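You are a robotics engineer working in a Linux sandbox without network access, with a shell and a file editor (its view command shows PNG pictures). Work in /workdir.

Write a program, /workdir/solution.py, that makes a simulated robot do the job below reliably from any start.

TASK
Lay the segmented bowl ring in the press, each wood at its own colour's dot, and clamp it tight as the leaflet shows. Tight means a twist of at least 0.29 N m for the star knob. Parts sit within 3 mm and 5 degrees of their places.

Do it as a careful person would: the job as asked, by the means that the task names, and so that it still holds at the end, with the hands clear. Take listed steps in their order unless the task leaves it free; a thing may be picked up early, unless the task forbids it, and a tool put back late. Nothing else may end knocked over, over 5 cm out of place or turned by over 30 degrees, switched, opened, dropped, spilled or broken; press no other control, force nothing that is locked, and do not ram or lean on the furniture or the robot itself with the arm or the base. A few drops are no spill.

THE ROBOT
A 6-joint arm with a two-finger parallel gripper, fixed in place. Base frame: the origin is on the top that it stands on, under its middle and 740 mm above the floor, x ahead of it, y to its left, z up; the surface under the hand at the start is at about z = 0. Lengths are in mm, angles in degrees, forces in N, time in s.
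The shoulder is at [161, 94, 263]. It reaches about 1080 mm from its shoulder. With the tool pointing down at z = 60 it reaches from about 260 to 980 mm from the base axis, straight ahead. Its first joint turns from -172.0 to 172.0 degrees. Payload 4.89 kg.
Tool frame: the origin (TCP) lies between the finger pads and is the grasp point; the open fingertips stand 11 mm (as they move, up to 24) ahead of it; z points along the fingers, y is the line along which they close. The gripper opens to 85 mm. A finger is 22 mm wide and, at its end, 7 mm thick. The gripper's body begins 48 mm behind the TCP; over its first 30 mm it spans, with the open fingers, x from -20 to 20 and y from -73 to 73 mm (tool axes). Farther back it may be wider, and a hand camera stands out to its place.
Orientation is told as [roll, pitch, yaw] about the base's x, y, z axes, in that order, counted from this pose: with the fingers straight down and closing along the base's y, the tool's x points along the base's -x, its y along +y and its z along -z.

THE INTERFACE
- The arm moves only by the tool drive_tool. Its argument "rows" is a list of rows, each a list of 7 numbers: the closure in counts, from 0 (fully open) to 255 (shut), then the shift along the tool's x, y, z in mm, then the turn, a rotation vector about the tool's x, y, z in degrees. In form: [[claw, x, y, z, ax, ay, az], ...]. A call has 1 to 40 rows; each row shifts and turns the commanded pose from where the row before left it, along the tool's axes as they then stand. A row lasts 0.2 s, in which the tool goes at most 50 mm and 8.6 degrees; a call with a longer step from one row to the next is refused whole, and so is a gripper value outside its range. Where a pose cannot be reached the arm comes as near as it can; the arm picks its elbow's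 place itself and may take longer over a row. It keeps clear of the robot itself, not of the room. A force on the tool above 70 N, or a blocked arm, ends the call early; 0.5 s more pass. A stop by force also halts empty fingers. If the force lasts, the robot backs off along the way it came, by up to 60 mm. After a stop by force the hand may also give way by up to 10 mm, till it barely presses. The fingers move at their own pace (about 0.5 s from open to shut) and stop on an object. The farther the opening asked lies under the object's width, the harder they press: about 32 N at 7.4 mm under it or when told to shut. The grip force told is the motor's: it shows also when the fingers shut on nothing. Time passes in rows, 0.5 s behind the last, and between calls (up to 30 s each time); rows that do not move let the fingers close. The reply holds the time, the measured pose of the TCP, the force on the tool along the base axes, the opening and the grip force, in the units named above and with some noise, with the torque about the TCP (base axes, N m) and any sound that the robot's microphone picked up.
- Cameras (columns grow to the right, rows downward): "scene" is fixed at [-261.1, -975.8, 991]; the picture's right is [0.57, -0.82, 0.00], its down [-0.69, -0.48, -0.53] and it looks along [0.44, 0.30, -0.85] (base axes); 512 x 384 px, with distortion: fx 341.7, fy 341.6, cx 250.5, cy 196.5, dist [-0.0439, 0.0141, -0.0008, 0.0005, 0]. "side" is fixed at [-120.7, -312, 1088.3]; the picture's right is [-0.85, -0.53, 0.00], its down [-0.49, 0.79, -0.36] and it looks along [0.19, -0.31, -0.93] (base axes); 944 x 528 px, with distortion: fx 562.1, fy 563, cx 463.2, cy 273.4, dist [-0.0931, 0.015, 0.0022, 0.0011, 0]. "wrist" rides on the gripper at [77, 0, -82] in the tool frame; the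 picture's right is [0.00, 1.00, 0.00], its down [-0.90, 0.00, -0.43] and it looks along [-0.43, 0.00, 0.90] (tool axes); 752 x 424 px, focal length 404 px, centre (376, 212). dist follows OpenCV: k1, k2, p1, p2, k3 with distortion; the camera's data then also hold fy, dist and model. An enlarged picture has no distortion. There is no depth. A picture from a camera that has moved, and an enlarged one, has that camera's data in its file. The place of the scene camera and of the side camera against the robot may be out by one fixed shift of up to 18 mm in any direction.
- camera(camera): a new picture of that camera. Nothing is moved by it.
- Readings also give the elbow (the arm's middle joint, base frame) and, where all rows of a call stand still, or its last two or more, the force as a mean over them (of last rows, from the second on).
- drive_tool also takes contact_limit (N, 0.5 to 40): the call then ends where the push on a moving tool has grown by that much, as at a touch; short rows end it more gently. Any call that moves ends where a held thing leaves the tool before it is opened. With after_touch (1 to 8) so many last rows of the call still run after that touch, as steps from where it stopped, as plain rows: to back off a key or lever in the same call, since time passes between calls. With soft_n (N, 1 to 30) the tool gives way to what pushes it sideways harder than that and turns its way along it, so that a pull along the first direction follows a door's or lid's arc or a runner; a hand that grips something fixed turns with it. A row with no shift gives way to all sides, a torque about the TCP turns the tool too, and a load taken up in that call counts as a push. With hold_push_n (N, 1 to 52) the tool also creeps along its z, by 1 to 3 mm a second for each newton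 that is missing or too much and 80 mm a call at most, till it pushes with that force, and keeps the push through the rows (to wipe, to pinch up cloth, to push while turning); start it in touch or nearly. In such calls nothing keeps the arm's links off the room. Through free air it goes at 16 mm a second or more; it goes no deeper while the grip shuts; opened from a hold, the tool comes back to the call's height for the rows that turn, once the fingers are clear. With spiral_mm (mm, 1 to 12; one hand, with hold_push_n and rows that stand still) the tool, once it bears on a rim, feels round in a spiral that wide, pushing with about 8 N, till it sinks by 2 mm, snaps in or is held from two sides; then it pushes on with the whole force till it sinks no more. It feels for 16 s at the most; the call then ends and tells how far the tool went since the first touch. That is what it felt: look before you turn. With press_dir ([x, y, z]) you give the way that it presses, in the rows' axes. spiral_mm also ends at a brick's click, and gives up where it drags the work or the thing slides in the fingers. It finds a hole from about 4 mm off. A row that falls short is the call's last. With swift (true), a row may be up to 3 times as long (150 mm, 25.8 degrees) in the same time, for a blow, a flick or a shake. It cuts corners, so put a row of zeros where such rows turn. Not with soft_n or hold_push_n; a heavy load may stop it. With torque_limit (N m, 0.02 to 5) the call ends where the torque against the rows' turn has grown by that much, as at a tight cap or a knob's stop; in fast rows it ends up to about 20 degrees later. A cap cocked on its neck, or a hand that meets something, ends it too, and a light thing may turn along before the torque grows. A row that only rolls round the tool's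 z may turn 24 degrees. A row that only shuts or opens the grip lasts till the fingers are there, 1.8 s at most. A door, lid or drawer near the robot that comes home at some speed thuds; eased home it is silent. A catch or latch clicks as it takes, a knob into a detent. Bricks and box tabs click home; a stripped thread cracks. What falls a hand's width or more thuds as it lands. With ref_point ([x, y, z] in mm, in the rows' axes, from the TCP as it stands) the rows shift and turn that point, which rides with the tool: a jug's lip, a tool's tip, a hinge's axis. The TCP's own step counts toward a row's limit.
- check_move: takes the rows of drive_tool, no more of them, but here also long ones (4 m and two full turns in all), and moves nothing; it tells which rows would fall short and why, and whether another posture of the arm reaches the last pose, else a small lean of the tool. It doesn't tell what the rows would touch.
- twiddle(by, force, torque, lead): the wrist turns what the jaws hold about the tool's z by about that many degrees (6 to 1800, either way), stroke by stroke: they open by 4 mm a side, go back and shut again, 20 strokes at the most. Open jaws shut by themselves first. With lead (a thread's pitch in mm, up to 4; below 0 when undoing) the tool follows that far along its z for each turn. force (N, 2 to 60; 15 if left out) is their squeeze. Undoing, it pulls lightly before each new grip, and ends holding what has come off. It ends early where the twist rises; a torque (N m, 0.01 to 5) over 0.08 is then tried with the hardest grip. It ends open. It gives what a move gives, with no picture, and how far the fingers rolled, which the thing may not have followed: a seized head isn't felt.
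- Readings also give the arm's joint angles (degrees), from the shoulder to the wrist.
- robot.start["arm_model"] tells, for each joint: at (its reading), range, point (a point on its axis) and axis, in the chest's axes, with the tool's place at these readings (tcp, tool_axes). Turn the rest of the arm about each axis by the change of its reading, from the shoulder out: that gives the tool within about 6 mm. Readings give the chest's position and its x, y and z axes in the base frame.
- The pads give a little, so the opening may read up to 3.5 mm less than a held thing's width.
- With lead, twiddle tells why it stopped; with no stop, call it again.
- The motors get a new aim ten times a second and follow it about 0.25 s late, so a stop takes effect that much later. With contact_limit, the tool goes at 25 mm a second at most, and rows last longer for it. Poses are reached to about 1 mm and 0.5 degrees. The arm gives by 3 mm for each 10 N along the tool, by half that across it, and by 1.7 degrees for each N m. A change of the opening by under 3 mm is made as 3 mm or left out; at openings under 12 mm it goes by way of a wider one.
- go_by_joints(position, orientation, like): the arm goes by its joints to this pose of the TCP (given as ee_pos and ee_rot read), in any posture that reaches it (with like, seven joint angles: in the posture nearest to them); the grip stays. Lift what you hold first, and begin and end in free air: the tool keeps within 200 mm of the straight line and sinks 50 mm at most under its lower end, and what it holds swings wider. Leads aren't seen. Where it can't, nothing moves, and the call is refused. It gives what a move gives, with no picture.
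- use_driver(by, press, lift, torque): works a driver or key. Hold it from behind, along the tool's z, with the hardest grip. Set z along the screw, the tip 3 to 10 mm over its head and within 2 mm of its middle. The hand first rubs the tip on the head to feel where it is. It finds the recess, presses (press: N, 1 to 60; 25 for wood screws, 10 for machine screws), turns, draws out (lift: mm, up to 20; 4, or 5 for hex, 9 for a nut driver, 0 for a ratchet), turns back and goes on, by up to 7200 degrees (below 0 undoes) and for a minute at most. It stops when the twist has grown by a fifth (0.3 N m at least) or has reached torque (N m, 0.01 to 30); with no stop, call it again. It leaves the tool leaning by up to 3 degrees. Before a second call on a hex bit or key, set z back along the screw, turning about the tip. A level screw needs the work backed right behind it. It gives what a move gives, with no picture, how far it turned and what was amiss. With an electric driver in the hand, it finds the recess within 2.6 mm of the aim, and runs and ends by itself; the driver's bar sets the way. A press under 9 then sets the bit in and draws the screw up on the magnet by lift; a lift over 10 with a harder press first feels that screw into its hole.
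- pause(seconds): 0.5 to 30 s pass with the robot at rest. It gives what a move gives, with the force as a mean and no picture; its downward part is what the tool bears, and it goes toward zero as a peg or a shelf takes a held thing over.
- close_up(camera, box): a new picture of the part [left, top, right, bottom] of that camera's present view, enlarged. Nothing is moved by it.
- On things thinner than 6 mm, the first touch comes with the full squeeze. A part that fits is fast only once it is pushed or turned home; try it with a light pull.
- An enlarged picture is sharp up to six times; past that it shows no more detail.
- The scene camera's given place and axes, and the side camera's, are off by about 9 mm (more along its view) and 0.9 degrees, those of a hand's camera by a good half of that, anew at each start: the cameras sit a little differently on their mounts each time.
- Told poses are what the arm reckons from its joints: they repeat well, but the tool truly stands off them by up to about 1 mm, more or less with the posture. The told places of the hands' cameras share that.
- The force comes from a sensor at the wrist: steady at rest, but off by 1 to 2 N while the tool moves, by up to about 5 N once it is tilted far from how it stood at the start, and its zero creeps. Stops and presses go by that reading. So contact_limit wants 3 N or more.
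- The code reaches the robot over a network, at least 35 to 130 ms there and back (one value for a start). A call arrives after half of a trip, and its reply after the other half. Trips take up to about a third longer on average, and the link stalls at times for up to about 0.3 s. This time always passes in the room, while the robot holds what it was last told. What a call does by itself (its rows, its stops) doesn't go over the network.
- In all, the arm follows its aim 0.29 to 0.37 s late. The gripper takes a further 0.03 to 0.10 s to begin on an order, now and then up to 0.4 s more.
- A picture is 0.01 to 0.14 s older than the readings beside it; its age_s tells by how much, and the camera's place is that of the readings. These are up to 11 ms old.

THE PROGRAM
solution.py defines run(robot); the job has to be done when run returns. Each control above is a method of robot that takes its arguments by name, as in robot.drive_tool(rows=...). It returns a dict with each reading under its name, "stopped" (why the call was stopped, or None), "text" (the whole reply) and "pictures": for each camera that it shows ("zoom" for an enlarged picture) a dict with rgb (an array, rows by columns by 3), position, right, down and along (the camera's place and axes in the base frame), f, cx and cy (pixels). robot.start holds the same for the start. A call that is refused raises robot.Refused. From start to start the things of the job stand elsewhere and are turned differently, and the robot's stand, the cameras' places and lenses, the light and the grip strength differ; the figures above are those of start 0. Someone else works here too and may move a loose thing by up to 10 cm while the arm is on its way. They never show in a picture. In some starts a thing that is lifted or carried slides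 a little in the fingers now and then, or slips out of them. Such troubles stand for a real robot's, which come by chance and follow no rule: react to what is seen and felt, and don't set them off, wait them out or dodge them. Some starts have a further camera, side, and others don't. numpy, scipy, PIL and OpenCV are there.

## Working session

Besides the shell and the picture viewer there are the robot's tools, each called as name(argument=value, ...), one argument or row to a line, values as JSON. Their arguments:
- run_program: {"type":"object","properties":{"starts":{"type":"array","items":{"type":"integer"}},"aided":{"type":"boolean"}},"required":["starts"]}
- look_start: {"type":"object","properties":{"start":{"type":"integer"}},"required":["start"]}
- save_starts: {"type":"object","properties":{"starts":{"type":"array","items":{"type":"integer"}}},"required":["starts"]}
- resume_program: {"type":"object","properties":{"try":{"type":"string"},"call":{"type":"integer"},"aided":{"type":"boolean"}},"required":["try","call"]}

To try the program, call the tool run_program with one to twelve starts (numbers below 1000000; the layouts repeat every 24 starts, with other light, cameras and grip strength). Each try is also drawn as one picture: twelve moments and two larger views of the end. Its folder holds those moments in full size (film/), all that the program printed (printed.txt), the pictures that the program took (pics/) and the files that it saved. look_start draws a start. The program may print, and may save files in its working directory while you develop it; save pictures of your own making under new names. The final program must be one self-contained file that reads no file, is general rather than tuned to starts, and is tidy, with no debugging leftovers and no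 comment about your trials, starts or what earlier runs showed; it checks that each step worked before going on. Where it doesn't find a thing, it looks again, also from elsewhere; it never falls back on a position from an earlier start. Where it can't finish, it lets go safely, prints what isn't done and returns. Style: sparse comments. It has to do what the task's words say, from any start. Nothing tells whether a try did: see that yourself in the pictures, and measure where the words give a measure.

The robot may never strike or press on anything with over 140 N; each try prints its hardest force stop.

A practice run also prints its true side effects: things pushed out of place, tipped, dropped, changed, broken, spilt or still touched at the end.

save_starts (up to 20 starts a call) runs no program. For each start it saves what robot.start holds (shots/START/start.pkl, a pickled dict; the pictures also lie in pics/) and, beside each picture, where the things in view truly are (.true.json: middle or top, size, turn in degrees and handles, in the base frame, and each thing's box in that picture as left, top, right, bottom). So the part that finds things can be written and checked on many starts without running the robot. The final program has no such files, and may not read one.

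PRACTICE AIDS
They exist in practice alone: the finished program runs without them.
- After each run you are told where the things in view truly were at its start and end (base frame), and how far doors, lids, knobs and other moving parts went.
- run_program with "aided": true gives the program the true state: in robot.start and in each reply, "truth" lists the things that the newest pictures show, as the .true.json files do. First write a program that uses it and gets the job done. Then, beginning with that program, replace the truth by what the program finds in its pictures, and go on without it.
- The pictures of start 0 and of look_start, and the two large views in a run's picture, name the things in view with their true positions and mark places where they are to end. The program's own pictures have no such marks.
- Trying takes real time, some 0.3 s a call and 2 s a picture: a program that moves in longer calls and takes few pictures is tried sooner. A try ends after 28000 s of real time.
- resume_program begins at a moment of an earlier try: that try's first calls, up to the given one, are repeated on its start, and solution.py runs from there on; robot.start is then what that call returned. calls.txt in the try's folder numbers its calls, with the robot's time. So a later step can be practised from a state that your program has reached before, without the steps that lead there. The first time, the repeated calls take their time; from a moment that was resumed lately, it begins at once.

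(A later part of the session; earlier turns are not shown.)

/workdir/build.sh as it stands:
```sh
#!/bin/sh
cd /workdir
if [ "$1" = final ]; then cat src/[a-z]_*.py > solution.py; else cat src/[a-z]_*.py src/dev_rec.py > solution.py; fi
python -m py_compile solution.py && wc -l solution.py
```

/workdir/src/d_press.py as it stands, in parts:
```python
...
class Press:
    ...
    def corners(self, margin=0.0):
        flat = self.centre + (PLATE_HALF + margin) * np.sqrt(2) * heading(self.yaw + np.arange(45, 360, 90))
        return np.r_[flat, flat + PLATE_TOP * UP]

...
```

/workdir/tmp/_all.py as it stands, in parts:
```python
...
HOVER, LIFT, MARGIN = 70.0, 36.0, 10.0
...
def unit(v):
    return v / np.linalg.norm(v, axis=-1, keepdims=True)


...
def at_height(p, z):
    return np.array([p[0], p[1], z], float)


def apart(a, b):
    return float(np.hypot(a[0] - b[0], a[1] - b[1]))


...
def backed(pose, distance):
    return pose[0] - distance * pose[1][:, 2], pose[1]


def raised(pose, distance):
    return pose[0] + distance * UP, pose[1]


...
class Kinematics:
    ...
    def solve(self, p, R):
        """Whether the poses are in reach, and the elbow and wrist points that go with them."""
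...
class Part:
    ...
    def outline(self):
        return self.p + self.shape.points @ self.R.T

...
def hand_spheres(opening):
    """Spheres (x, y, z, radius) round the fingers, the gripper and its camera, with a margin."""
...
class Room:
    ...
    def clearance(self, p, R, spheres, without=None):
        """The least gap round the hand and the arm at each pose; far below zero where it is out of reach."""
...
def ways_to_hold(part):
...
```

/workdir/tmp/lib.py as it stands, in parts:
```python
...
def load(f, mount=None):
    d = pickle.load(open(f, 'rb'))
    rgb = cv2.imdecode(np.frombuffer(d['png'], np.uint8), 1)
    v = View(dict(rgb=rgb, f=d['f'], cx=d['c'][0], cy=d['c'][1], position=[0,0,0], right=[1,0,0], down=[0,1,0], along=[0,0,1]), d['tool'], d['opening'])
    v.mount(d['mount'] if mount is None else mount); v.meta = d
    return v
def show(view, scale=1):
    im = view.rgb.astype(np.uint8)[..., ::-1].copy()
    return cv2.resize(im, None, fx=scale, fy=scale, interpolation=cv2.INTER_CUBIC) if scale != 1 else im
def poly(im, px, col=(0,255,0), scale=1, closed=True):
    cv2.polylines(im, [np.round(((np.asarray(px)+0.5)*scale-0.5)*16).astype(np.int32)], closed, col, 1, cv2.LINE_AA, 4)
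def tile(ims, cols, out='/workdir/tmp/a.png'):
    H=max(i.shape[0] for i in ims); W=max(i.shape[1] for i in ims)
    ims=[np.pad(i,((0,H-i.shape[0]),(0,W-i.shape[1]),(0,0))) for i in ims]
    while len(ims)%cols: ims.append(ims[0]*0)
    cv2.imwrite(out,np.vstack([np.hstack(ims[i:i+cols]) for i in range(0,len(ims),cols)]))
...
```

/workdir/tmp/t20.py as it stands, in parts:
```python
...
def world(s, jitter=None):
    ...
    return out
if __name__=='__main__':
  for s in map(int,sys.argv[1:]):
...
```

```bash
cd /workdir/tmp; tail -3 o1.txt; cat > t21.py <<'E'
from t20 import *
cases=[(13,(544,-830)),(14,(929,-278)),(16,(392,-762)),(16,(460,-853)),(18,(541,-790)),(20,(1025,-406)),(21,(334,-983)),(3,(173,-766)),(3,(272,-685)),(3,(528,-859)),(4,(290,-993)),(4,(456,-585)),(5,(572,-877)),(9,(642,-15))]
def draw(room,part,S=1.0,half=160):
    im=np.full((2*half,2*half,3),255,np.uint8)
    px=lambda p:(np.stack([-(p[...,1]-part.p[1]),-(p[...,0]-part.p[0])],-1)*S+half)
    lf=room.leaflet
    poly(im,px(lf.p+np.array([[0,210,0],[193,210,0],[193,-210,0],[0,-210,0]])@lf.R.T),(0,0,0))
    poly(im,px(lf.p+np.array([[178,900,0],[178,-900,0]])@lf.R.T),(160,160,160))
    poly(im,px(room.press.corners()[:4]),(200,100,0))
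    for p in room.parts:
        col={'padauk':(0,0,255),'walnut':(40,40,100),'maple':(0,170,220)}.get(p.kind,(0,120,0))
        poly(im,cv2.convexHull(px(p.outline()).astype(np.float32))[:,0],col)
    poly(im,px(np.array([part.p,part.p+60*unit(at_height(room.kin.root-part.p,0))])),(255,0,255))
    return im
if __name__=='__main__':
  ims=[]
  for s,c in cases:
    room=world(s); part=min(room.parts,key=lambda p:apart(p.p,c)); kin=room.kin
    lf=room.leaflet; rel=(part.p-lf.p)@lf.R
    hs=list(ways_to_hold(part)); p,R=map(np.array,zip(*(h.pose for h in hs))); ok=kin.solve(p,R)[0]
    best=[]
    for h,o in zip(hs,ok):
        if not o: continue
        poses=[backed(h.pose,d) for d in (0,7,15,25,45,HOVER)]+[raised(h.pose,LIFT)]
        P,RR=map(np.array,zip(*poses)); c_=room.clearance(P,RR,hand_spheres(h.opening),part)
        best.append((c_.min(),c_.round(),h.width,h.opening,round(np.degrees(np.arctan2(h.pose[1][2,0],-h.pose[1][2,2])))))
    best.sort(key=lambda b:-b[0])
    print(s,part.kind,'r',round(apart(part.p,kin.root)),'leaflet rel',rel[:2].round(),'n ok',ok.sum(),best[0][1:] if best else None)
    im=draw(room,part); cv2.putText(im,str(s),(5,15),0,0.5,(0,0,0)); ims.append(np.pad(im,((1,1),(1,1),(0,0))))
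  tile(ims,5)
E
python t21.py
```

```text
9 p p p w w W32/44 w m m m m m M12/44 m d NOHOLD collar[array([642., -15.,   5.])] - k 4s
10 p p p w w w m m m m m m d C22/34 c k 3s
11 p p P12/44 p w w W32/44 w m m m m m M22/24 m d c K12/46 k 3s
13 maple r 961 leaflet rel [ 101. -282.] n ok 54 (array([-29., -25., -21., -21., -20., -21., -18.]), 43.6, 59.6, -12)
14 maple r 913 leaflet rel [  41. -253.] n ok 162 (array([-5., -5., -5., -5., -5., -3., -5.]), 43.6, 59.6, 0)
16 padauk r 831 leaflet rel [   2. -169.] n ok 240 (array([-10.,  -4.,   4.,  14.,  21.,  36.,   6.]), 43.6, 59.6, 52)
16 maple r 942 leaflet rel [  70. -260.] n ok 66 (array([-36., -36., -37., -37., -38., -29., -32.]), 43.6, 59.6, 12)
18 maple r 925 leaflet rel [  54. -260.] n ok 84 (array([-27., -29., -28., -27., -27., -28., -22.]), 43.6, 59.6, 12)
20 padauk r 1047 leaflet rel [ -22. -380.] n ok 6 (array([-23., -14.,  -5.,   5.,  -2.,  11.,  14.]), 43.6, 59.6, 52)
21 maple r 1020 leaflet rel [-108. -357.] n ok 0 None
3 walnut r 748 leaflet rel [-305. -173.] n ok 276 (array([13., 16., 16., 20., 36., 61., 27.]), 43.6, 59.6, 0)
3 maple r 717 leaflet rel [-211. -119.] n ok 228 (array([-5.,  2., 10., 14., 34., 58., 25.]), 43.6, 59.6, 0)
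3 maple r 978 leaflet rel [  45. -293.] n ok 42 (array([ -7.,  -9., -11.,  -9.,  -6.,   0.,  -7.]), 24.0, 40.0, 22)
4 walnut r 1019 leaflet rel [-178. -448.] n ok 0 None
4 collar r 706 leaflet rel [-12. -40.] n ok 354 (array([-1.,  5., 11., 11., 17., 18., 15.]), 34.0, 50.0, 32)
5 maple r 1015 leaflet rel [  95. -425.] n ok 12 (array([-81., -79., -77., -79., -78., -72., -64.]), 43.6, 59.6, 42)
9 collar r 582 leaflet rel [-14.  89.] n ok 352 (array([ 2.,  7.,  9.,  8., 18., 30., 19.]), 34.0, 50.0, 42)
```

View /workdir/tmp/a.png

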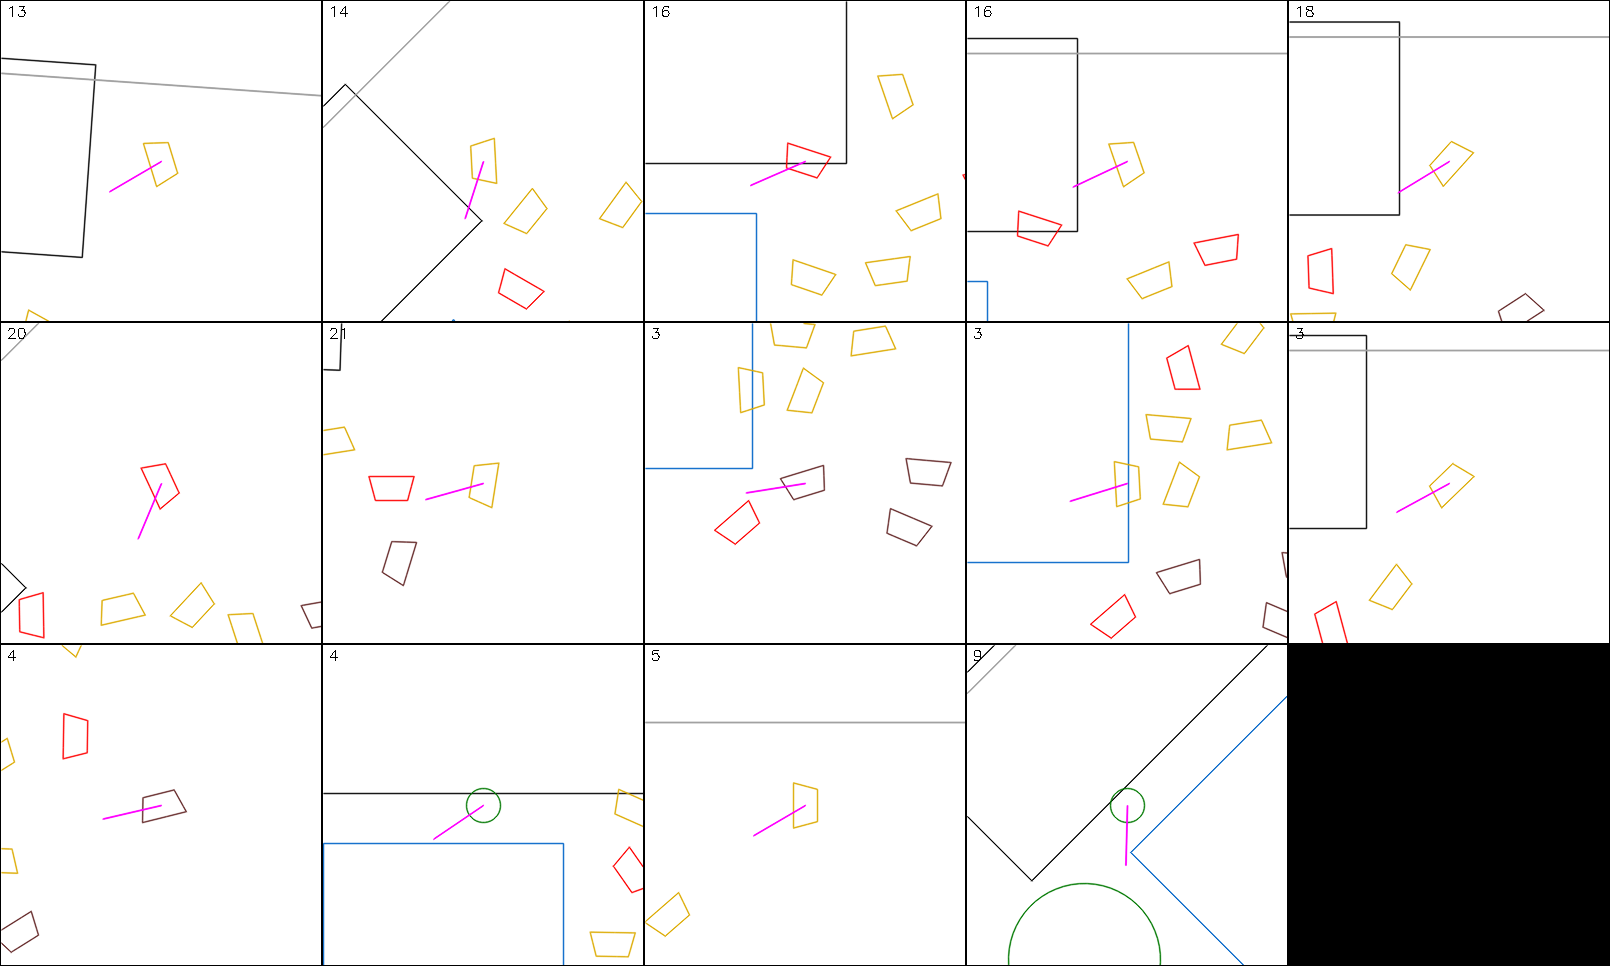

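```bash
cd /workdir; ./build.sh
```

```text
1384 solution.py
```

run_program(
  starts=[36,32],
  aided=true,
)

```text
start 36: the program ran to its end; ended at 582 s after 365 calls; force stops 0; side effects: none; picture: runs/016_start36/film.png
truly, at the start (base frame, mm): maple segment middle [280.0, -765.0, 11.0], turned 94.0 degrees; walnut segment middle [173.0, -692.0, 11.0], turned 141.0 degrees; maple segment middle [347.0, -754.0, 11.0], turned -86.0 degrees; padauk segment middle [427.0, -632.0, 11.0], turned 63.0 degrees; maple segment middle [349.0, -621.0, 11.0], turned 20.0 degrees; walnut segment middle [204.0, -819.0, 11.0], turned 156.0 degrees; maple segment middle [417.0, -712.0, 11.0], turned -37.0 degrees; padauk segment middle [83.0, -561.0, 11.0], turned 107.0 degrees; maple segment middle [131.0, -460.0, 11.0], turned -47.0 degrees; walnut segment middle [130.0, -866.0, 11.0], turned -51.0 degrees; maple segment middle [455.0, -820.0, 11.0], turned 69.0 degrees; padauk segment middle [328.0, -860.0, 11.0], turned -28.0 degrees; pressure disc middle [314.0, -156.0, 16.0], turned 3.0 degrees; steel collar middle [128.0, -303.0, 5.0], turned 12.0 degrees; star knob middle [223.0, -280.0, 12.0], turned -170.0 degrees
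truly, at the end (base frame, mm): maple segment middle [300.0, -367.0, 29.0], turned 90.0 degrees; walnut segment middle [227.0, -440.0, 29.0], turned -179.0 degrees; maple segment middle [301.0, -512.0, 29.0], turned -90.0 degrees; padauk segment middle [374.0, -439.0, 29.0], turned 0.0 degrees; maple segment middle [364.0, -403.0, 29.0], turned 30.0 degrees; walnut segment middle [337.0, -377.0, 29.0], turned 60.0 degrees; maple segment middle [237.0, -477.0, 29.0], turned -149.0 degrees; padauk segment middle [263.0, -377.0, 29.0], turned 121.0 degrees; maple segment middle [364.0, -475.0, 29.0], turned -29.0 degrees; walnut segment middle [338.0, -502.0, 29.0], turned -59.0 degrees; maple segment middle [237.0, -404.0, 29.0], turned 150.0 degrees; padauk segment middle [264.0, -504.0, 29.0], turned -120.0 degrees; pressure disc middle [300.0, -440.0, 56.0], turned -27.0 degrees; steel collar middle [300.0, -440.0, 77.0], turned 43.0 degrees; star knob middle [300.0, -440.0, 94.0], turned -158.0 degrees; segment press leaflet middle [587.0, -457.0, 133.0], turned -90.0 degrees
Not finished: the knob doesn't get tight.
end: tight=False placed=15 t=582s calls=365 pics=54 cpu=76

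start 32: the program ran to its end; ended at 1889 s after 929 calls; force stops 0; side effects: none; picture: runs/016_start32/film.png
truly, at the start (base frame, mm): maple segment middle [253.0, -750.0, 11.0], turned 102.0 degrees; walnut segment middle [60.0, -706.0, 11.0], turned -121.0 degrees; maple segment middle [456.0, -753.0, 11.0], turned 3.0 degrees; padauk segment middle [433.0, -685.0, 11.0], turned 106.0 degrees; maple segment middle [320.0, -661.0, 11.0], turned -144.0 degrees; walnut segment middle [176.0, -887.0, 11.0], turned -111.0 degrees; maple segment middle [309.0, -775.0, 11.0], turned 5.0 degrees; padauk segment middle [100.0, -501.0, 11.0], turned -46.0 degrees; maple segment middle [127.0, -573.0, 11.0], turned 155.0 degrees; walnut segment middle [128.0, -808.0, 11.0], turned -134.0 degrees; maple segment middle [380.0, -753.0, 11.0], turned 29.0 degrees; padauk segment middle [440.0, -850.0, 11.0], turned -12.0 degrees; pressure disc middle [344.0, -187.0, 16.0], turned -172.0 degrees; steel collar middle [196.0, -285.0, 5.0], turned 78.0 degrees; star knob middle [90.0, -384.0, 12.0], turned -22.0 degrees
truly, at the end (base frame, mm): maple segment middle [298.0, -417.0, 29.0], turned 91.0 degrees; walnut segment middle [327.0, -555.0, 40.0], turned -76.0 degrees; maple segment middle [362.0, -452.0, 29.0], turned 30.0 degrees; padauk segment middle [263.0, -427.0, 29.0], turned 121.0 degrees; maple segment middle [237.0, -527.0, 29.0], turned -150.0 degrees; walnut segment middle [335.0, -426.0, 29.0], turned 61.0 degrees; maple segment middle [364.0, -525.0, 29.0], turned -30.0 degrees; padauk segment middle [373.0, -489.0, 29.0], turned 0.0 degrees; maple segment middle [236.0, -454.0, 29.0], turned 151.0 degrees; walnut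 segment middle [231.0, -496.0, 38.0], turned -180.0 degrees; maple segment middle [298.0, -563.0, 29.0], turned -92.0 degrees; padauk segment middle [260.0, -549.0, 39.0], turned -123.0 degrees; pressure disc middle [300.0, -731.0, 16.0], turned 165.0 degrees; steel collar middle [196.0, -285.0, 5.0], turned 78.0 degrees; star knob middle [90.0, -384.0, 12.0], turned -22.0 degrees; segment press leaflet middle [583.0, -451.0, 133.0], turned -91.0 degrees
walnut: the part wasn't gripped
maple: the part wasn't gripped
maple: the part doesn't go in
maple: the part doesn't go in
maple: the part doesn't go in
maple: the part doesn't go in
maple: the part doesn't go in
maple: the part doesn't go in
maple: the part slipped out
maple: the part doesn't go in
maple: the part doesn't go in
maple: the part doesn't go in
maple: the part doesn't go in
maple: the part doesn't go in
disc: the part slipped out
disc: the part doesn't go in
disc: the part doesn't go in
disc: the part doesn't go in
disc: the part doesn't go in
disc: the part doesn't go in
disc: the part doesn't go in
disc: the part doesn't go in
disc: the part slipped out
disc: the part doesn't go in
disc: the part doesn't go in
disc: the part doesn't go in
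Not finished: the disc part can't be put in.
end: tight=False placed=12 t=1889s calls=929 pics=146 cpu=155
```

```bash
cd /workdir/runs; cut -c1-230 016_start36/log.txt | grep -v -E '^\S+ \S+ (notice|look)' | sed -n '1,30p'; echo ...; cut -c1-200 016_start36/log.txt | tail -42
```

```text
[16 22s] measure_press <<run_path>.Press object at 0x7f39ad291d30> -> True [ 300.  -439.4    0.1] 0.57 [3.84, -3.24, -3.15, 0.05, -0.05, -0.53] ['padauk', 'maple', 'walnut', 'maple', 'padauk', 'maple', 'walnut', 'maple', 'padauk',
[16 22s] find_press -> None 
[28 37s] survey -> None leaflet 0.43 [ 492.  -453.1    0.1] n=17 [disc[ 314.7 -154.3   16. ] y0 s0.78; collar[ 130.1 -302.6    5. ] y0 s0.76; padauk[ 327.1 -860.2   11. ] y-28 s0.76; padauk[ 426.6 -630.6   11. ] y64 s0.75; padauk[
[31 71s] approach padauk -> Hold(padauk[ 426.4 -632.1   11. ] y63 s0.73 tcp[ 426.4 -632.1   31.8] lean0 w24/40 direct=True) true-est [0.6 0.1 0. ] yaw -0 tilt 0
[33 78s] feel [ 426.4 -632.1   31.8] -> None at [ 427.1 -632.1   31.2] F[-0.5 -0.2  0.3]
[35 79s]    fit pick 0.58 shift [-0.6 -0.  -0. ] turn [0. 0. 0.] true-est [-0.1  0.1 -0. ] yaw -0 tilt 1
[36 81s] pick Hold(padauk[ 426.4 -632.1   11. ] y63 s0.73 tcp[ 426.4 -632.1   31.8] lean0 w24/40 direct=True) -> None width 23.9
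[39 84s]    fit check_hold 0.54 shift [0.1 0.  0. ] turn [0. 0. 0.] true-est [0.  0.6 0.6] yaw -0 tilt 1
[39 84s]    fit check_hold 0.57 shift [ 0.8  0.  -0.8] turn [-0.   0.2 -0. ] true-est [ 0.  -0.1 -0.2] yaw -0 tilt 1
[41 88s] feel [ 372.9 -438.6   46.3] -> stopped in row 8: the force on the tool changed by as much as was asked; the commanded pose now lies on the row's line, as far along as the tool got at [ 373.  -438.7   49.3] F[-0.1  0.   1.
[41 88s] seat [ 372.8 -438.7   49.3] -> True at [ 373.  -438.7   49.3]
[43 90s] insert -> None 
[46 94s] approach padauk -> Hold(padauk[  82.4 -560.5   11. ] y108 s0.74 tcp[  82.4 -560.5   31.8] lean0 w24/40 direct=True) true-est [ 0.6 -0.5  0. ] yaw -1 tilt 0
[48 100s] feel [  82.4 -560.5   31.8] -> None at [  82.2 -559.9   32.1] F[-0.1 -0.4 -0.2]
[50 101s]    fit pick 0.56 shift [0.1 0.  0. ] turn [0. 0. 0.] true-est [0.5 0.3 0. ] yaw 0 tilt 1
[51 102s] pick Hold(padauk[  82.4 -560.5   11. ] y108 s0.74 tcp[  82.4 -560.5   31.8] lean0 w24/40 direct=True) -> None width 23.9
[54 105s]    fit check_hold 0.52 shift [ 0.1 -0.   0. ] turn [0. 0. 0.] true-est [ 0.4  0.1 -0.3] yaw 0 tilt 1
[54 105s]    fit check_hold 0.53 shift [-0.2  0.   0.7] turn [-0.  -3.7  0. ] true-est [0.6 0.2 0.4] yaw 0 tilt 1
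[56 109s] feel [ 263.7 -376.3   47. ] -> stopped in row 8: the force on the tool changed by as much as was asked; the commanded pose now lies on the row's line, as far along as the tool got at [ 263.7 -376.2   49.9] F[ 0.4 -0.4  1
[56 109s] seat [ 263.6 -376.4   50. ] -> True at [ 263.7 -376.2   49.9]
[58 111s] insert -> None 
[61 116s] approach padauk -> Hold(padauk[ 327.3 -859.8   11. ] y-28 s0.75 tcp[ 327.3 -859.8   31.8] lean0 w24/40 direct=True) true-est [ 0.7 -0.2  0. ] yaw -0 tilt 0
[63 121s] feel [ 327.3 -859.8   31.8] -> None at [ 327.4 -859.6   32. ] F[ 0.1 -0.3  0.9]
[65 122s]    fit pick 0.58 shift [-0.6 -0.   0. ] turn [0. 0. 0.] true-est [-0.   0.3 -0. ] yaw 0 tilt 0
[66 123s] pick Hold(padauk[ 327.3 -859.8   11. ] y-28 s0.75 tcp[ 327.3 -859.8   31.8] lean0 w24/40 direct=True) -> None width 23.9
[69 127s]    fit check_hold 0.53 shift [ 0. -0.  0.] turn [0. 0. 0.] true-est [ 0.2 -0.1  0.5] yaw 0 tilt 0
[69 127s]    fit check_hold 0.53 shift [ 0.2 -0.  -0.3] turn [ 0.  -0.2 -0. ] true-est [ 0.  -0.   0.2] yaw 0 tilt 0
[71 130s] feel [ 265.2 -503.2   47.1] -> stopped in row 8: the force on the tool changed by as much as was asked; the commanded pose now lies on the row's line, as far along as the tool got at [ 265.5 -503.8   50.1] F[-0.1  0.   0
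[71 130s] seat [ 265.  -503.2   50.1] -> True at [ 265.5 -503.8   50.1]
[73 133s] insert -> None 
...
[244 393s] pick Hold(collar[ 127.7 -302.8    5. ] y0 s0.74 tcp[ 127.7 -302.8   25.6] lean0 w34/50 direct=True) -> None width 33.1
[247 396s] look 51 check_hold_insert_work
[247 396s]    fit check_hold 0.60 shift [-0.  0. -0.] turn [0. 0. 0.] true-est [-0.1 -0.2 -0.1] yaw 13 tilt 0
[247 396s]    fit check_hold 0.52 shift [-6.9  0.   4.9] turn [-0.   6.8 -0. ] true-est [-3.5  5.7  4.8] yaw 13 tilt 0
[249 400s] feel [ 299.9 -439.4   94.1] -> stopped in row 9: the force on the tool changed by as much as was asked; the commanded pose now lies on the row's line, as far along as the tool got at [ 299.
[249 400s] seat [ 299.9 -439.3   97.1] -> True at [ 299.6 -440.    96.7]
[251 402s] insert -> None 
[254 404s] look 52 approach_work_run
[254 404s] notice -> [knob[ 222.4 -280.    12. ] y41 s0.61] 
[254 404s] approach knob -> Hold(knob[ 222.4 -280.    12. ] y41 s0.61 tcp[ 222.4 -280.    39.3] lean0 w46/62 direct=True) true-est [ 0.6 -0.   0. ] yaw 149 tilt 0
[256 408s] feel [ 222.4 -280.    39.3] -> None at [ 222.5 -279.9   39.4] F[ 0.4 -0.5  0.1]
[258 410s] look 53 pick_work_run
[258 410s]    fit pick 0.67 shift [-0.2  0.  -0. ] turn [0. 0. 0.] true-est [-0.5  0.2  0. ] yaw 149 tilt 0
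[259 411s] pick Hold(knob[ 222.4 -280.    12. ] y41 s0.61 tcp[ 222.4 -280.    39.3] lean0 w46/62 direct=True) -> None width 50.0
[262 414s] look 54 check_hold_insert_work
[262 414s]    fit check_hold 0.65 shift [ 0.  0. -0.] turn [0. 0. 0.] true-est [ 0.1 -0.2  0.2] yaw 149 tilt 0
[262 414s]    fit check_hold 0.65 shift [ 0.1  0.  -0.2] turn [-0.  -0.3  0. ] true-est [ 0.1 -0.3  0. ] yaw 149 tilt 0
[264 416s] feel [ 299.7 -439.2  128.6] -> stopped in row 1: the force on the tool changed by as much as was asked; the commanded pose now lies on the row's line, as far along as the tool got at [ 299.
[264 416s] seat [ 299.8 -439.3  131.6] -> True at [ 299.8 -439.6  130.4]
[266 418s] insert -> None 
[272 431s]   turn [300.1, -439.7, 129.3] F [2.4, -4.0, -0.1] T [-0.06, -0.02, 0.05] 50.0 297
[279 446s]   turn [299.8, -439.6, 129.0] F [0.7, -0.3, 0.0] T [0.01, 0.04, 0.04] 50.0 300
[286 461s]   turn [300.0, -439.6, 126.9] F [2.4, -4.7, -0.1] T [-0.01, -0.17, 0.06] 50.0 300
[293 477s]   turn [300.0, -439.6, 125.7] F [0.5, -0.8, -0.3] T [-0.03, 0.01, 0.06] 50.0 300
[300 491s]   turn [299.9, -439.6, 124.5] F [0.5, -1.2, -0.5] T [0.11, 0.0, 0.05] 50.0 300
[307 505s]   turn [299.8, -439.7, 123.4] F [0.1, -0.5, 0.4] T [0.15, -0.13, 0.05] 50.0 300
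[314 520s]   turn [300.0, -439.6, 121.7] F [-0.2, -3.3, 0.5] T [0.02, 0.01, 0.05] 50.0 300
[321 532s] STOP stopped in row 4: the torque grew by the amount asked; the commanded pose is now the measured one [300.6, -439.8, 121.1] 50.0
[321 532s]   turn [300.6, -439.8, 121.1] F [0.2, 0.0, 0.6] T [-0.1, -0.04, -0.09] 50.0 300
[328 540s] STOP stopped in row 2: the torque grew by the amount asked; the commanded pose is now the measured one [300.4, -439.3, 121.6] 50.0
[328 540s]   turn [300.4, -439.3, 121.6] F [0.1, 0.5, 0.8] T [-0.03, 0.0, -0.1] 50.0 301
[335 548s] STOP stopped in row 2: the torque grew by the amount asked; the commanded pose is now the measured one [300.3, -439.3, 121.9] 50.0
[335 548s]   turn [300.3, -439.3, 121.9] F [0.3, 0.4, 0.6] T [-0.03, 0.0, -0.12] 50.0 298
[342 556s] STOP stopped in row 2: the torque grew by the amount asked; the commanded pose is now the measured one [300.3, -439.3, 122.0] 50.0
[342 556s]   turn [300.3, -439.3, 122.0] F [0.0, 0.2, 1.7] T [0.02, -0.01, -0.12] 50.0 295
[349 563s] STOP stopped in row 2: the torque grew by the amount asked; the commanded pose is now the measured one [300.4, -439.3, 120.9] 50.0
[349 563s]   turn [300.4, -439.3, 120.9] F [0.6, 0.3, 0.5] T [0.0, 0.07, -0.13] 50.0 295
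[356 571s] STOP stopped in row 2: the torque grew by the amount asked; the commanded pose is now the measured one [300.3, -439.3, 121.7] 50.0
[356 571s]   turn [300.3, -439.3, 121.7] F [0.3, -0.1, 0.7] T [-0.03, 0.01, -0.14] 50.0 292
[363 579s] STOP stopped in row 2: the torque grew by the amount asked; the commanded pose is now the measured one [300.3, -439.3, 121.8] 50.0
[363 579s]   turn [300.3, -439.3, 121.8] F [0.6, -0.8, -0.2] T [0.03, 0.08, -0.13] 50.0 292
[364 580s] tighten raised Trouble("the knob doesn't get tight")
```

View /workdir/runs/016_start36/film.png

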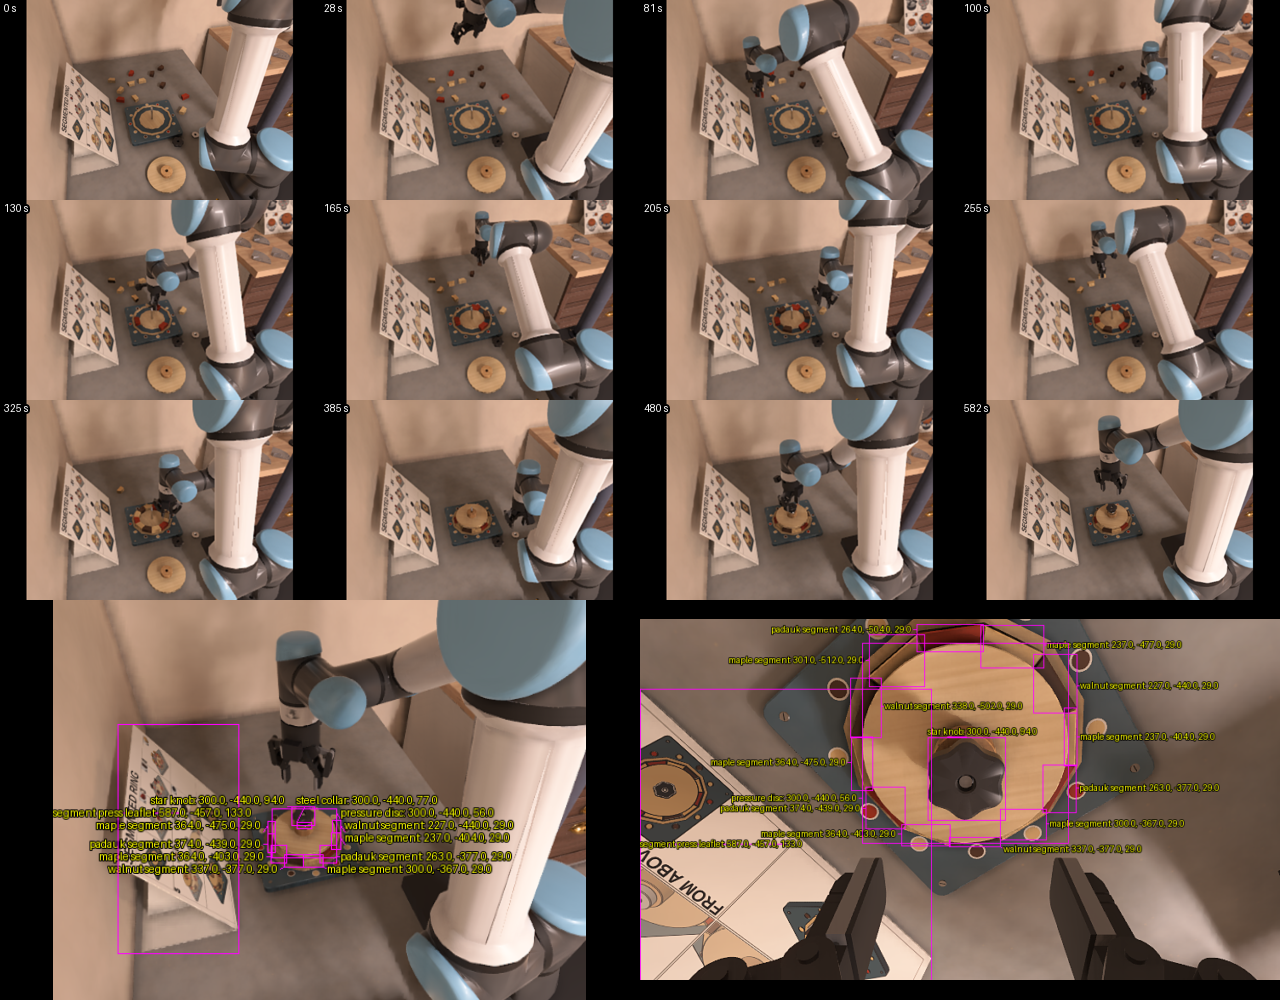

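```bash
cd /workdir/runs; sed -e 's/stopped in row \([0-9]*\): the force on the tool changed.*tool got/touch/' 016_start32/log.txt | grep -v -E '^\S+ \S+ (notice|look|pick Hold|insert ->)' | cut -c1-175 | sed -n '4,75p'
```

```text
[31 71s] approach padauk -> Hold(padauk[  99.5 -501.    11. ] y-46 s0.71 tcp[  99.5 -501.    31.8] lean0 w24/40 direct=True) true-est [ 0.5 -0.   0. ] yaw 0 tilt 0
[33 77s] feel [  99.5 -501.    31.8] -> None at [  99.  -501.3   31.5] F[ 0.1 -0.1  0.2]
[35 78s]    fit pick 0.55 shift [-0.6 -0.  -0. ] turn [0. 0. 0.] true-est [1.1 0.3 0. ] yaw 1 tilt 0
[39 83s]    fit check_hold 0.57 shift [ 0.2  0.  -0.1] turn [0. 0. 0.] true-est [ 0.3  0.9 -0.3] yaw -0 tilt 0
[39 83s]    fit check_hold 0.62 shift [ 0.8  0.  -0.9] turn [ 0.  -0.2 -0. ] true-est [ 0.3  0.3 -1.1] yaw -0 tilt 0
[41 87s] feel [ 372.7 -490.    46.5] -> touch at [ 372.7 -490.4   49.4] F[ 0.5 -0.4  0.4]
[41 87s] seat [ 372.6 -489.8   49.5] -> True at [ 372.7 -490.4   49.4]
[46 94s] approach padauk -> Hold(padauk[ 433.  -684.7   11. ] y106 s0.71 tcp[ 433.  -684.7   31.8] lean0 w24/40 direct=True) true-est [-0.  -0.3  0. ] yaw -0 tilt 0
[51 104s] feel [ 433.  -684.7   31.8] -> None at [ 433.4 -685.    31.7] F[-0.4 -0.5 -0.1]
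[53 105s]    fit pick 0.58 shift [-0.3 -0.   0. ] turn [0. 0. 0.] true-est [-0.4 -0.  -0. ] yaw -1 tilt 0
[57 112s]    fit check_hold 0.58 shift [ 0.2  0.  -0.1] turn [0. 0. 0.] true-est [-0.5 -0.4 -0.6] yaw -0 tilt 0
[57 112s]    fit check_hold 0.61 shift [ 0.9  0.  -1. ] turn [0.  0.2 0. ] true-est [ 0.1 -0.  -1.5] yaw -0 tilt 0
[59 116s] feel [ 263.5 -426.9   46.7] -> touch at [ 263.6 -426.9   49.9] F[ 0.2 -0.1  1.4]
[59 116s] seat [ 263.6 -426.9   49.7] -> True at [ 263.6 -426.9   49.9]
[64 122s] approach padauk -> Hold(padauk[ 439.8 -849.8   11. ] y-12 s0.70 tcp[ 440.5 -846.8   33.6] lean12 w24/40 direct=False) true-est [ 0.2 -0.2  0. ] yaw -0 tilt 0
[66 129s] feel [ 440.5 -846.8   33.6] -> None at [ 440.8 -847.3   33.2] F[-0.3 -0.6  0.3]
[68 130s]    fit pick 0.58 shift [-0.3 -0.  -0.1] turn [0. 0. 0.] true-est [ 0.7 -0.4  0. ] yaw 1 tilt 0
[72 137s] feel [ 420.3 -667.6   27.1] 4.0 -> touch at [ 420.3 -667.9   33.1] F[-0.3 -1.1  0.9]
[74 139s] set_down -> None 
[77 140s] approach padauk -> Hold(padauk[ 419.7 -670.6   11. ] y-11 s0.72 tcp[ 419.7 -670.6   31.8] lean0 w24/40 direct=True) true-est [ 0.3 -0.4  0. ] yaw 0 tilt 0
[79 148s] feel [ 419.7 -670.6   31.8] -> None at [ 419.5 -670.7   31.3] F[ 0.1 -0.5  0. ]
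[81 149s]    fit pick 0.58 shift [-0.4 -0.  -0. ] turn [0. 0. 0.] true-est [ 0.4 -0.8  0. ] yaw 0 tilt 0
[85 155s]    fit check_hold 0.56 shift [ 0.2  0.  -0.2] turn [0. 0. 0.] true-est [-0.6  0.2  0.4] yaw -0 tilt 0
[85 155s]    fit check_hold 0.63 shift [ 1.1  0.  -1.3] turn [0. 0. 0.] true-est [ 0.2 -0.2 -0.7] yaw -0 tilt 0
[90 162s] feel [ 262.7 -552.5   46.6] -> touch at [ 262.4 -552.4   49.6] F[-0.2 -0.5  0.5]
[90 162s] seat [ 262.9 -552.5   49.6] -> True at [ 262.4 -552.4   49.6]
[95 167s] approach walnut -> Hold(walnut[  59.8 -706.5   11. ] y-121 s0.67 tcp[  59.8 -706.5   31.8] lean0 w24/40 direct=True) true-est [0.2 0.5 0. ] yaw -0 tilt 0
[98 174s] feel [  59.8 -706.5   31.8] -> None at [  60.  -706.2   31.6] F[-0.4 -0.3  0.1]
[100 175s]    fit pick 0.59 shift [-0.4  0.   0. ] turn [0. 0. 0.] true-est [-0.3  0.5  0. ] yaw 0 tilt 0
[104 180s]    fit check_hold 0.51 shift [ 0.2 -0.   0.2] turn [0. 0. 0.] true-est [ 0.1 -0.2 -0.5] yaw -0 tilt 0
[104 180s]    fit check_hold 0.53 shift [ 0.3 -0.   0.2] turn [0.  0.9 0. ] true-est [ 0.2 -0.2 -0.5] yaw -0 tilt 0
[107 185s] feel [ 335.9 -552.9   46.6] -> touch at [ 335.8 -552.8   49.8] F[ 0.  -0.1  0.8]
[107 185s] seat [ 336.  -553.1   49.6] -> True at [ 335.8 -552.8   49.8]
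[112 190s] approach walnut -> Hold(walnut[ 128.5 -808.1   11. ] y-134 s0.67 tcp[ 128.5 -808.1   31.8] lean0 w24/40 direct=True) true-est [-0.5  0.1  0. ] yaw -0 tilt 0
[114 196s] feel [ 128.5 -808.1   31.8] -> None at [ 128.6 -808.1   31.2] F[-0.4 -0.3  0.4]
[116 197s]    fit pick 0.59 shift [-0.5 -0.   0. ] turn [0. 0. 0.] true-est [0.1 0.3 0. ] yaw 0 tilt 0
[120 201s]    fit check_hold 0.53 shift [0.1 0.  0.2] turn [0. 0. 0.] true-est [0.3 0.3 0.6] yaw -0 tilt 1
[120 201s]    fit check_hold 0.54 shift [ 0.2 -0.   0.1] turn [-0.   0.3  0. ] true-est [0.3 0.2 0.5] yaw -0 tilt 1
[125 209s] feel [ 227.4 -489.5   46.3] -> touch at [ 227.1 -489.1   49.2] F[-0.3 -0.1  0.8]
[125 209s] seat [ 227.1 -489.5   49.3] -> True at [ 227.1 -489.1   49.2]
[130 215s] approach walnut -> Hold(walnut[ 175.7 -886.5   11. ] y-112 s0.53 tcp[ 175.7 -886.5   31.8] lean0 w24/40 direct=True) true-est [ 0.3 -0.5  0. ] yaw 1 tilt 0
[135 224s] feel [ 175.7 -886.5   31.8] -> None at [ 175.5 -886.7   31.3] F[ 0.  -0.3  0.2]
[137 226s]    fit pick 0.22 shift [-0.7 -0.   0. ] turn [0. 0. 0.] true-est [ 1.1 -0.4  0. ] yaw 1 tilt 0
[139 229s] pick raised Setback("the part wasn't gripped")
[142 234s] approach walnut -> Hold(walnut[ 176.2 -886.9   11. ] y-112 s0.69 tcp[ 176.2 -886.9   31.8] lean0 w24/40 direct=True) true-est [-0.2 -0.1  0. ] yaw 1 tilt 0
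[144 241s] feel [ 176.2 -886.9   31.8] -> None at [ 176.2 -887.    31.2] F[-0.2 -0.3  0.3]
[146 242s]    fit pick 0.60 shift [-0.1 -0.  -0. ] turn [0. 0. 0.] true-est [-0.3  0.   0. ] yaw 1 tilt 0
[150 251s]    fit check_hold 0.11 shift [ 0. -0.  0.] turn [0. 0. 0.] true-est [ 0.8 -0.   0.2] yaw 0 tilt 0
[150 251s]    fit check_hold 0.11 shift [ 0.1 -0.   0.4] turn [-0.  -4.5  0. ] true-est [0.6 0.  0.6] yaw 0 tilt 0
[152 255s] feel [ 336.4 -427.    46.1] -> touch at [ 336.4 -427.3   49.5] F[ 0.  -0.9  1.2]
[152 255s] seat [ 336.4 -427.    49.1] -> True at [ 336.4 -427.3   49.5]
[157 260s] approach maple -> Hold(maple[ 318.6 -660.7   11. ] y-144 s0.59 tcp[ 318.6 -660.7   31.8] lean0 w24/40 direct=True) true-est [ 1.4 -0.3  0. ] yaw 0 tilt 0
[161 270s] feel [ 318.6 -660.7   31.8] -> None at [ 318.6 -660.7   31.3] F[ 0.1 -0.4  0. ]
[163 271s]    fit pick 0.28 shift [ 0.  0. -0.] turn [0. 0. 0.] true-est [ 1.5 -0.2  0. ] yaw -0 tilt 0
[165 274s] pick raised Setback("the part wasn't gripped")
[168 279s] approach maple -> Hold(maple[ 319. -662.   11.] y-144 s0.58 tcp[ 319.  -662.    31.8] lean0 w24/40 direct=True) true-est [1. 1. 0.] yaw 0 tilt 0
[173 289s] feel [ 319.  -662.    31.8] -> None at [ 319.3 -661.9   31.8] F[ 0.3 -0.2  0.1]
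[175 291s]    fit pick 0.40 shift [-0.4 -0.   0. ] turn [0. 0. 0.] true-est [-0.6  1.1  0. ] yaw 0 tilt 0
[179 294s]    fit check_hold 0.38 shift [-0.  -0.  -0.1] turn [0. 0. 0.] true-est [-0.4  1.  -0.3] yaw -0 tilt 0
[179 294s]    fit check_hold 0.50 shift [ 1.8  0.  -2.2] turn [-0.   0.9 -0. ] true-est [ 0.5 -0.5 -2.4] yaw -0 tilt 0
[181 297s] feel [ 237.4 -527.3   44.6] -> touch at [ 237.2 -527.7   71.4] F[0.  0.6 1.8]
[182 308s] STOP stopped in row 3: it sank and bears again, or is held from two sides; the commanded pose is now the measured one [235.3, -524.8, 52.5] 24.0
[182 308s] wiggle 12 3 -> None at [ 235.3 -524.8   52.5] 'time_s: 308.1\nee_pos: [235.3, -524.8, 52.5]\nee_rot: [0.2, 0.9, -60.9]\nwrist_force: [1.2, -0.7, 0.4]\nmean force: [
[183 309s] feel [ 235.3 -524.8   44.6] -> touch at [ 235.8 -524.9   51. ] F[ 1.9 -2.  -2. ]
[184 315s] STOP stopped in row 3: it sank and bears again, or is held from two sides; the commanded pose is now the measured one [236.9, -525.6, 49.9] 24.0
[184 315s] wiggle 12 3 -> None at [ 236.9 -525.6   49.9] 'time_s: 315.0\nee_pos: [236.9, -525.6, 49.9]\nee_rot: [-1.0, 1.1, -60.8]\nwrist_force: [-1.5, -0.6, 0.8]\nmean force:
[185 316s] feel [ 236.9 -525.6   44.6] -> touch at [ 236.9 -525.6   49.9] F[-0.5 -0.3  1. ]
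[186 333s] wiggle 12 3 -> None at [ 237.8 -526.8   49.5] 'time_s: 333.4\nee_pos: [237.8, -526.8, 49.5]\nee_rot: [-0.8, -0.1, -60.1]\nwrist_force: [-8.1, -4.2, 8.4]\nmean force
[186 333s] seat [ 237.3 -527.2   47.6] -> False at [ 237.8 -526.8   49.5]
[188 334s]    fit check_hold 0.51 shift [ 0. -0.  0.] turn [0. 0. 0.] true-est [ 0.5 -1.4 -1.6] yaw 0 tilt 0
[188 334s]    fit check_hold 0.51 shift [-0.3  0.   0.4] turn [-0.  -0.2  0. ] true-est [ 0.4 -1.1 -1.2] yaw 0 tilt 0
[192 341s] feel [ 237.4 -527.4   44.6] -> touch at [ 237.1 -527.2   50. ] F[ 0.5 -0.3  1.1]
```

```bash
cd /workdir/runs; sed -e 's/stopped in row \([0-9]*\): the force on the tool changed.*tool got/touch/' -e "s/ 'time_s.*//" 016_start32/log.txt > /tmp/l.txt; grep -n -E 'slipped|left|SOUND|leaves' /tmp/l.txt | cut -c1-260; n=$(grep -n 'slipped' /tmp/l.txt | head -1 | cut -d: -f1); sed -n "$((n-14)),$((n+10))p" /tmp/l.txt | cut -c1-220; grep -E '^\[(13[5-9]|150|16[0-3]|17[5-9]) ' /tmp/l.txt | grep look
```

```text
279:[353 669s] set_down raised Setback('the part slipped out')
496:[611 1170s] STOP stopped in row 2: the held thing left the tool; the commanded pose is now the measured one [342.9, -186.5, 72.5] 0.0
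497:[611 1170s] pick raised Setback('the part slipped out')
706:[836 1682s] STOP stopped in row 2: the held thing left the tool; the commanded pose is now the measured one [299.6, -730.3, 72.5] 11.6
707:[836 1682s] pick raised Setback('the part slipped out')
[339 642s]    fit check_hold 0.40 shift [ 0.  0. -0.] turn [0. 0. 0.] true-est [0.7 0.3 0.6] yaw -0 tilt 1
[339 642s]    fit check_hold 0.49 shift [ 1.5  0.  -2.4] turn [-0. -0. -0.] true-est [ 1.4 -1.  -1.8] yaw -0 tilt 1
[341 646s] feel [ 363.7 -455.3   44.7] -> touch at [ 363.6 -455.5   50.3] F[-0.1  0.2  1.4]
[342 652s] STOP stopped in row 3: it sank and bears again, or is held from two sides; the commanded pose is now the measured one [362.5, -454.5, 50.2] 24.0
[342 652s] wiggle 12 3 -> None at [ 362.5 -454.5   50.2]
[342 652s] seat [ 363.8 -455.2   47.7] -> False at [ 362.5 -454.5   50.2]
[344 653s] look 60 check_hold_insert_work
[344 653s]    fit check_hold 0.48 shift [0. 0. 0.] turn [0. 0. 0.] true-est [ 1.2 -1.  -1.6] yaw -0 tilt 1
[344 653s]    fit check_hold 0.48 shift [ 0.1  0.  -0.2] turn [-0.   0.1  0. ] true-est [ 1.2 -1.1 -1.8] yaw -0 tilt 1
[349 660s] feel [ 363.6 -455.3   44.7] -> touch at [ 363.5 -455.4   50.1] F[0.1 0.3 1.2]
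[350 666s] STOP stopped in row 3: it sank and bears again, or is held from two sides; the commanded pose is now the measured one [364.0, -454.0, 50.2] 24.0
[350 666s] wiggle 12 3 -> None at [ 364.  -454.    50.2]
[350 666s] seat [ 363.8 -455.2   47.7] -> False at [ 364.  -454.    50.2]
[351 667s] insert raised Setback("the part doesn't go in")
[353 669s] set_down raised Setback('the part slipped out')
[356 673s] look 61 approach_work_run
[356 673s] notice -> [maple[ 457.1 -753.4   11. ] y3 s0.53; maple[ 251.2 -750.    11. ] y102 s0.59; maple[ 308.4 -775.7   11. ] y5 s0.60] 
[356 673s] approach maple -> Hold(maple[ 308.4 -775.7   11. ] y5 s0.60 tcp[ 308.4 -775.7   31.8] lean0 w24/40 direct=True) true-est [0.6 0.7 0. ] yaw 0 tilt 0
[358 679s] feel [ 308.4 -775.7   31.8] -> None at [ 308.3 -776.    31.6] F[-0.4  0.   0.4]
[360 680s] look 62 pick_work_run
[360 680s]    fit pick 0.39 shift [ 0.1 -0.  -0. ] turn [0. 0. 0.] true-est [0.7 0.6 0. ] yaw 0 tilt 1
[361 681s] pick Hold(maple[ 308.4 -775.7   11. ] y5 s0.60 tcp[ 308.4 -775.7   31.8] lean0 w24/40 direct=True) -> None width 24.0
[364 684s] look 63 check_hold_insert_work
[364 684s]    fit check_hold 0.33 shift [ 0.2  0.  -0.6] turn [0. 0. 0.] true-est [ 0.2  0.1 -0.1] yaw 1 tilt 1
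[364 684s]    fit check_hold 0.41 shift [ 1.  -0.  -1.8] turn [-0.  -0.2 -0. ] true-est [-0.3 -0.6 -1.3] yaw 1 tilt 1
[137 226s] look 28 pick_work_run
[150 251s] look 31 check_hold_insert_work
[163 271s] look 33 pick_work_run
[175 291s] look 35 pick_work_run
[179 294s] look 36 check_hold_insert_work
```

```bash
cd /workdir/tmp; cat > sh.py <<'E'
from lib import *
d=sys.argv[1]; ims=[]
for n in sys.argv[2:]:
    v=load(f'/workdir/runs/{d}/v_{int(n):03d}.pkl'); im=show(v)
    cv2.putText(im,f"{n} {v.meta['tag'][:24]} {v.meta['time']:.0f}s",(5,18),0,0.6,(0,255,0),2); ims.append(im if len(sys.argv)<7 else cv2.resize(im,None,fx=.66,fy=.66,interpolation=cv2.INTER_AREA))
tile(ims,2 if len(ims)<5 else 3)
E
python sh.py 016_start32 26 27 29 30 31 32 34 35 36
```

```text
(no output)
```

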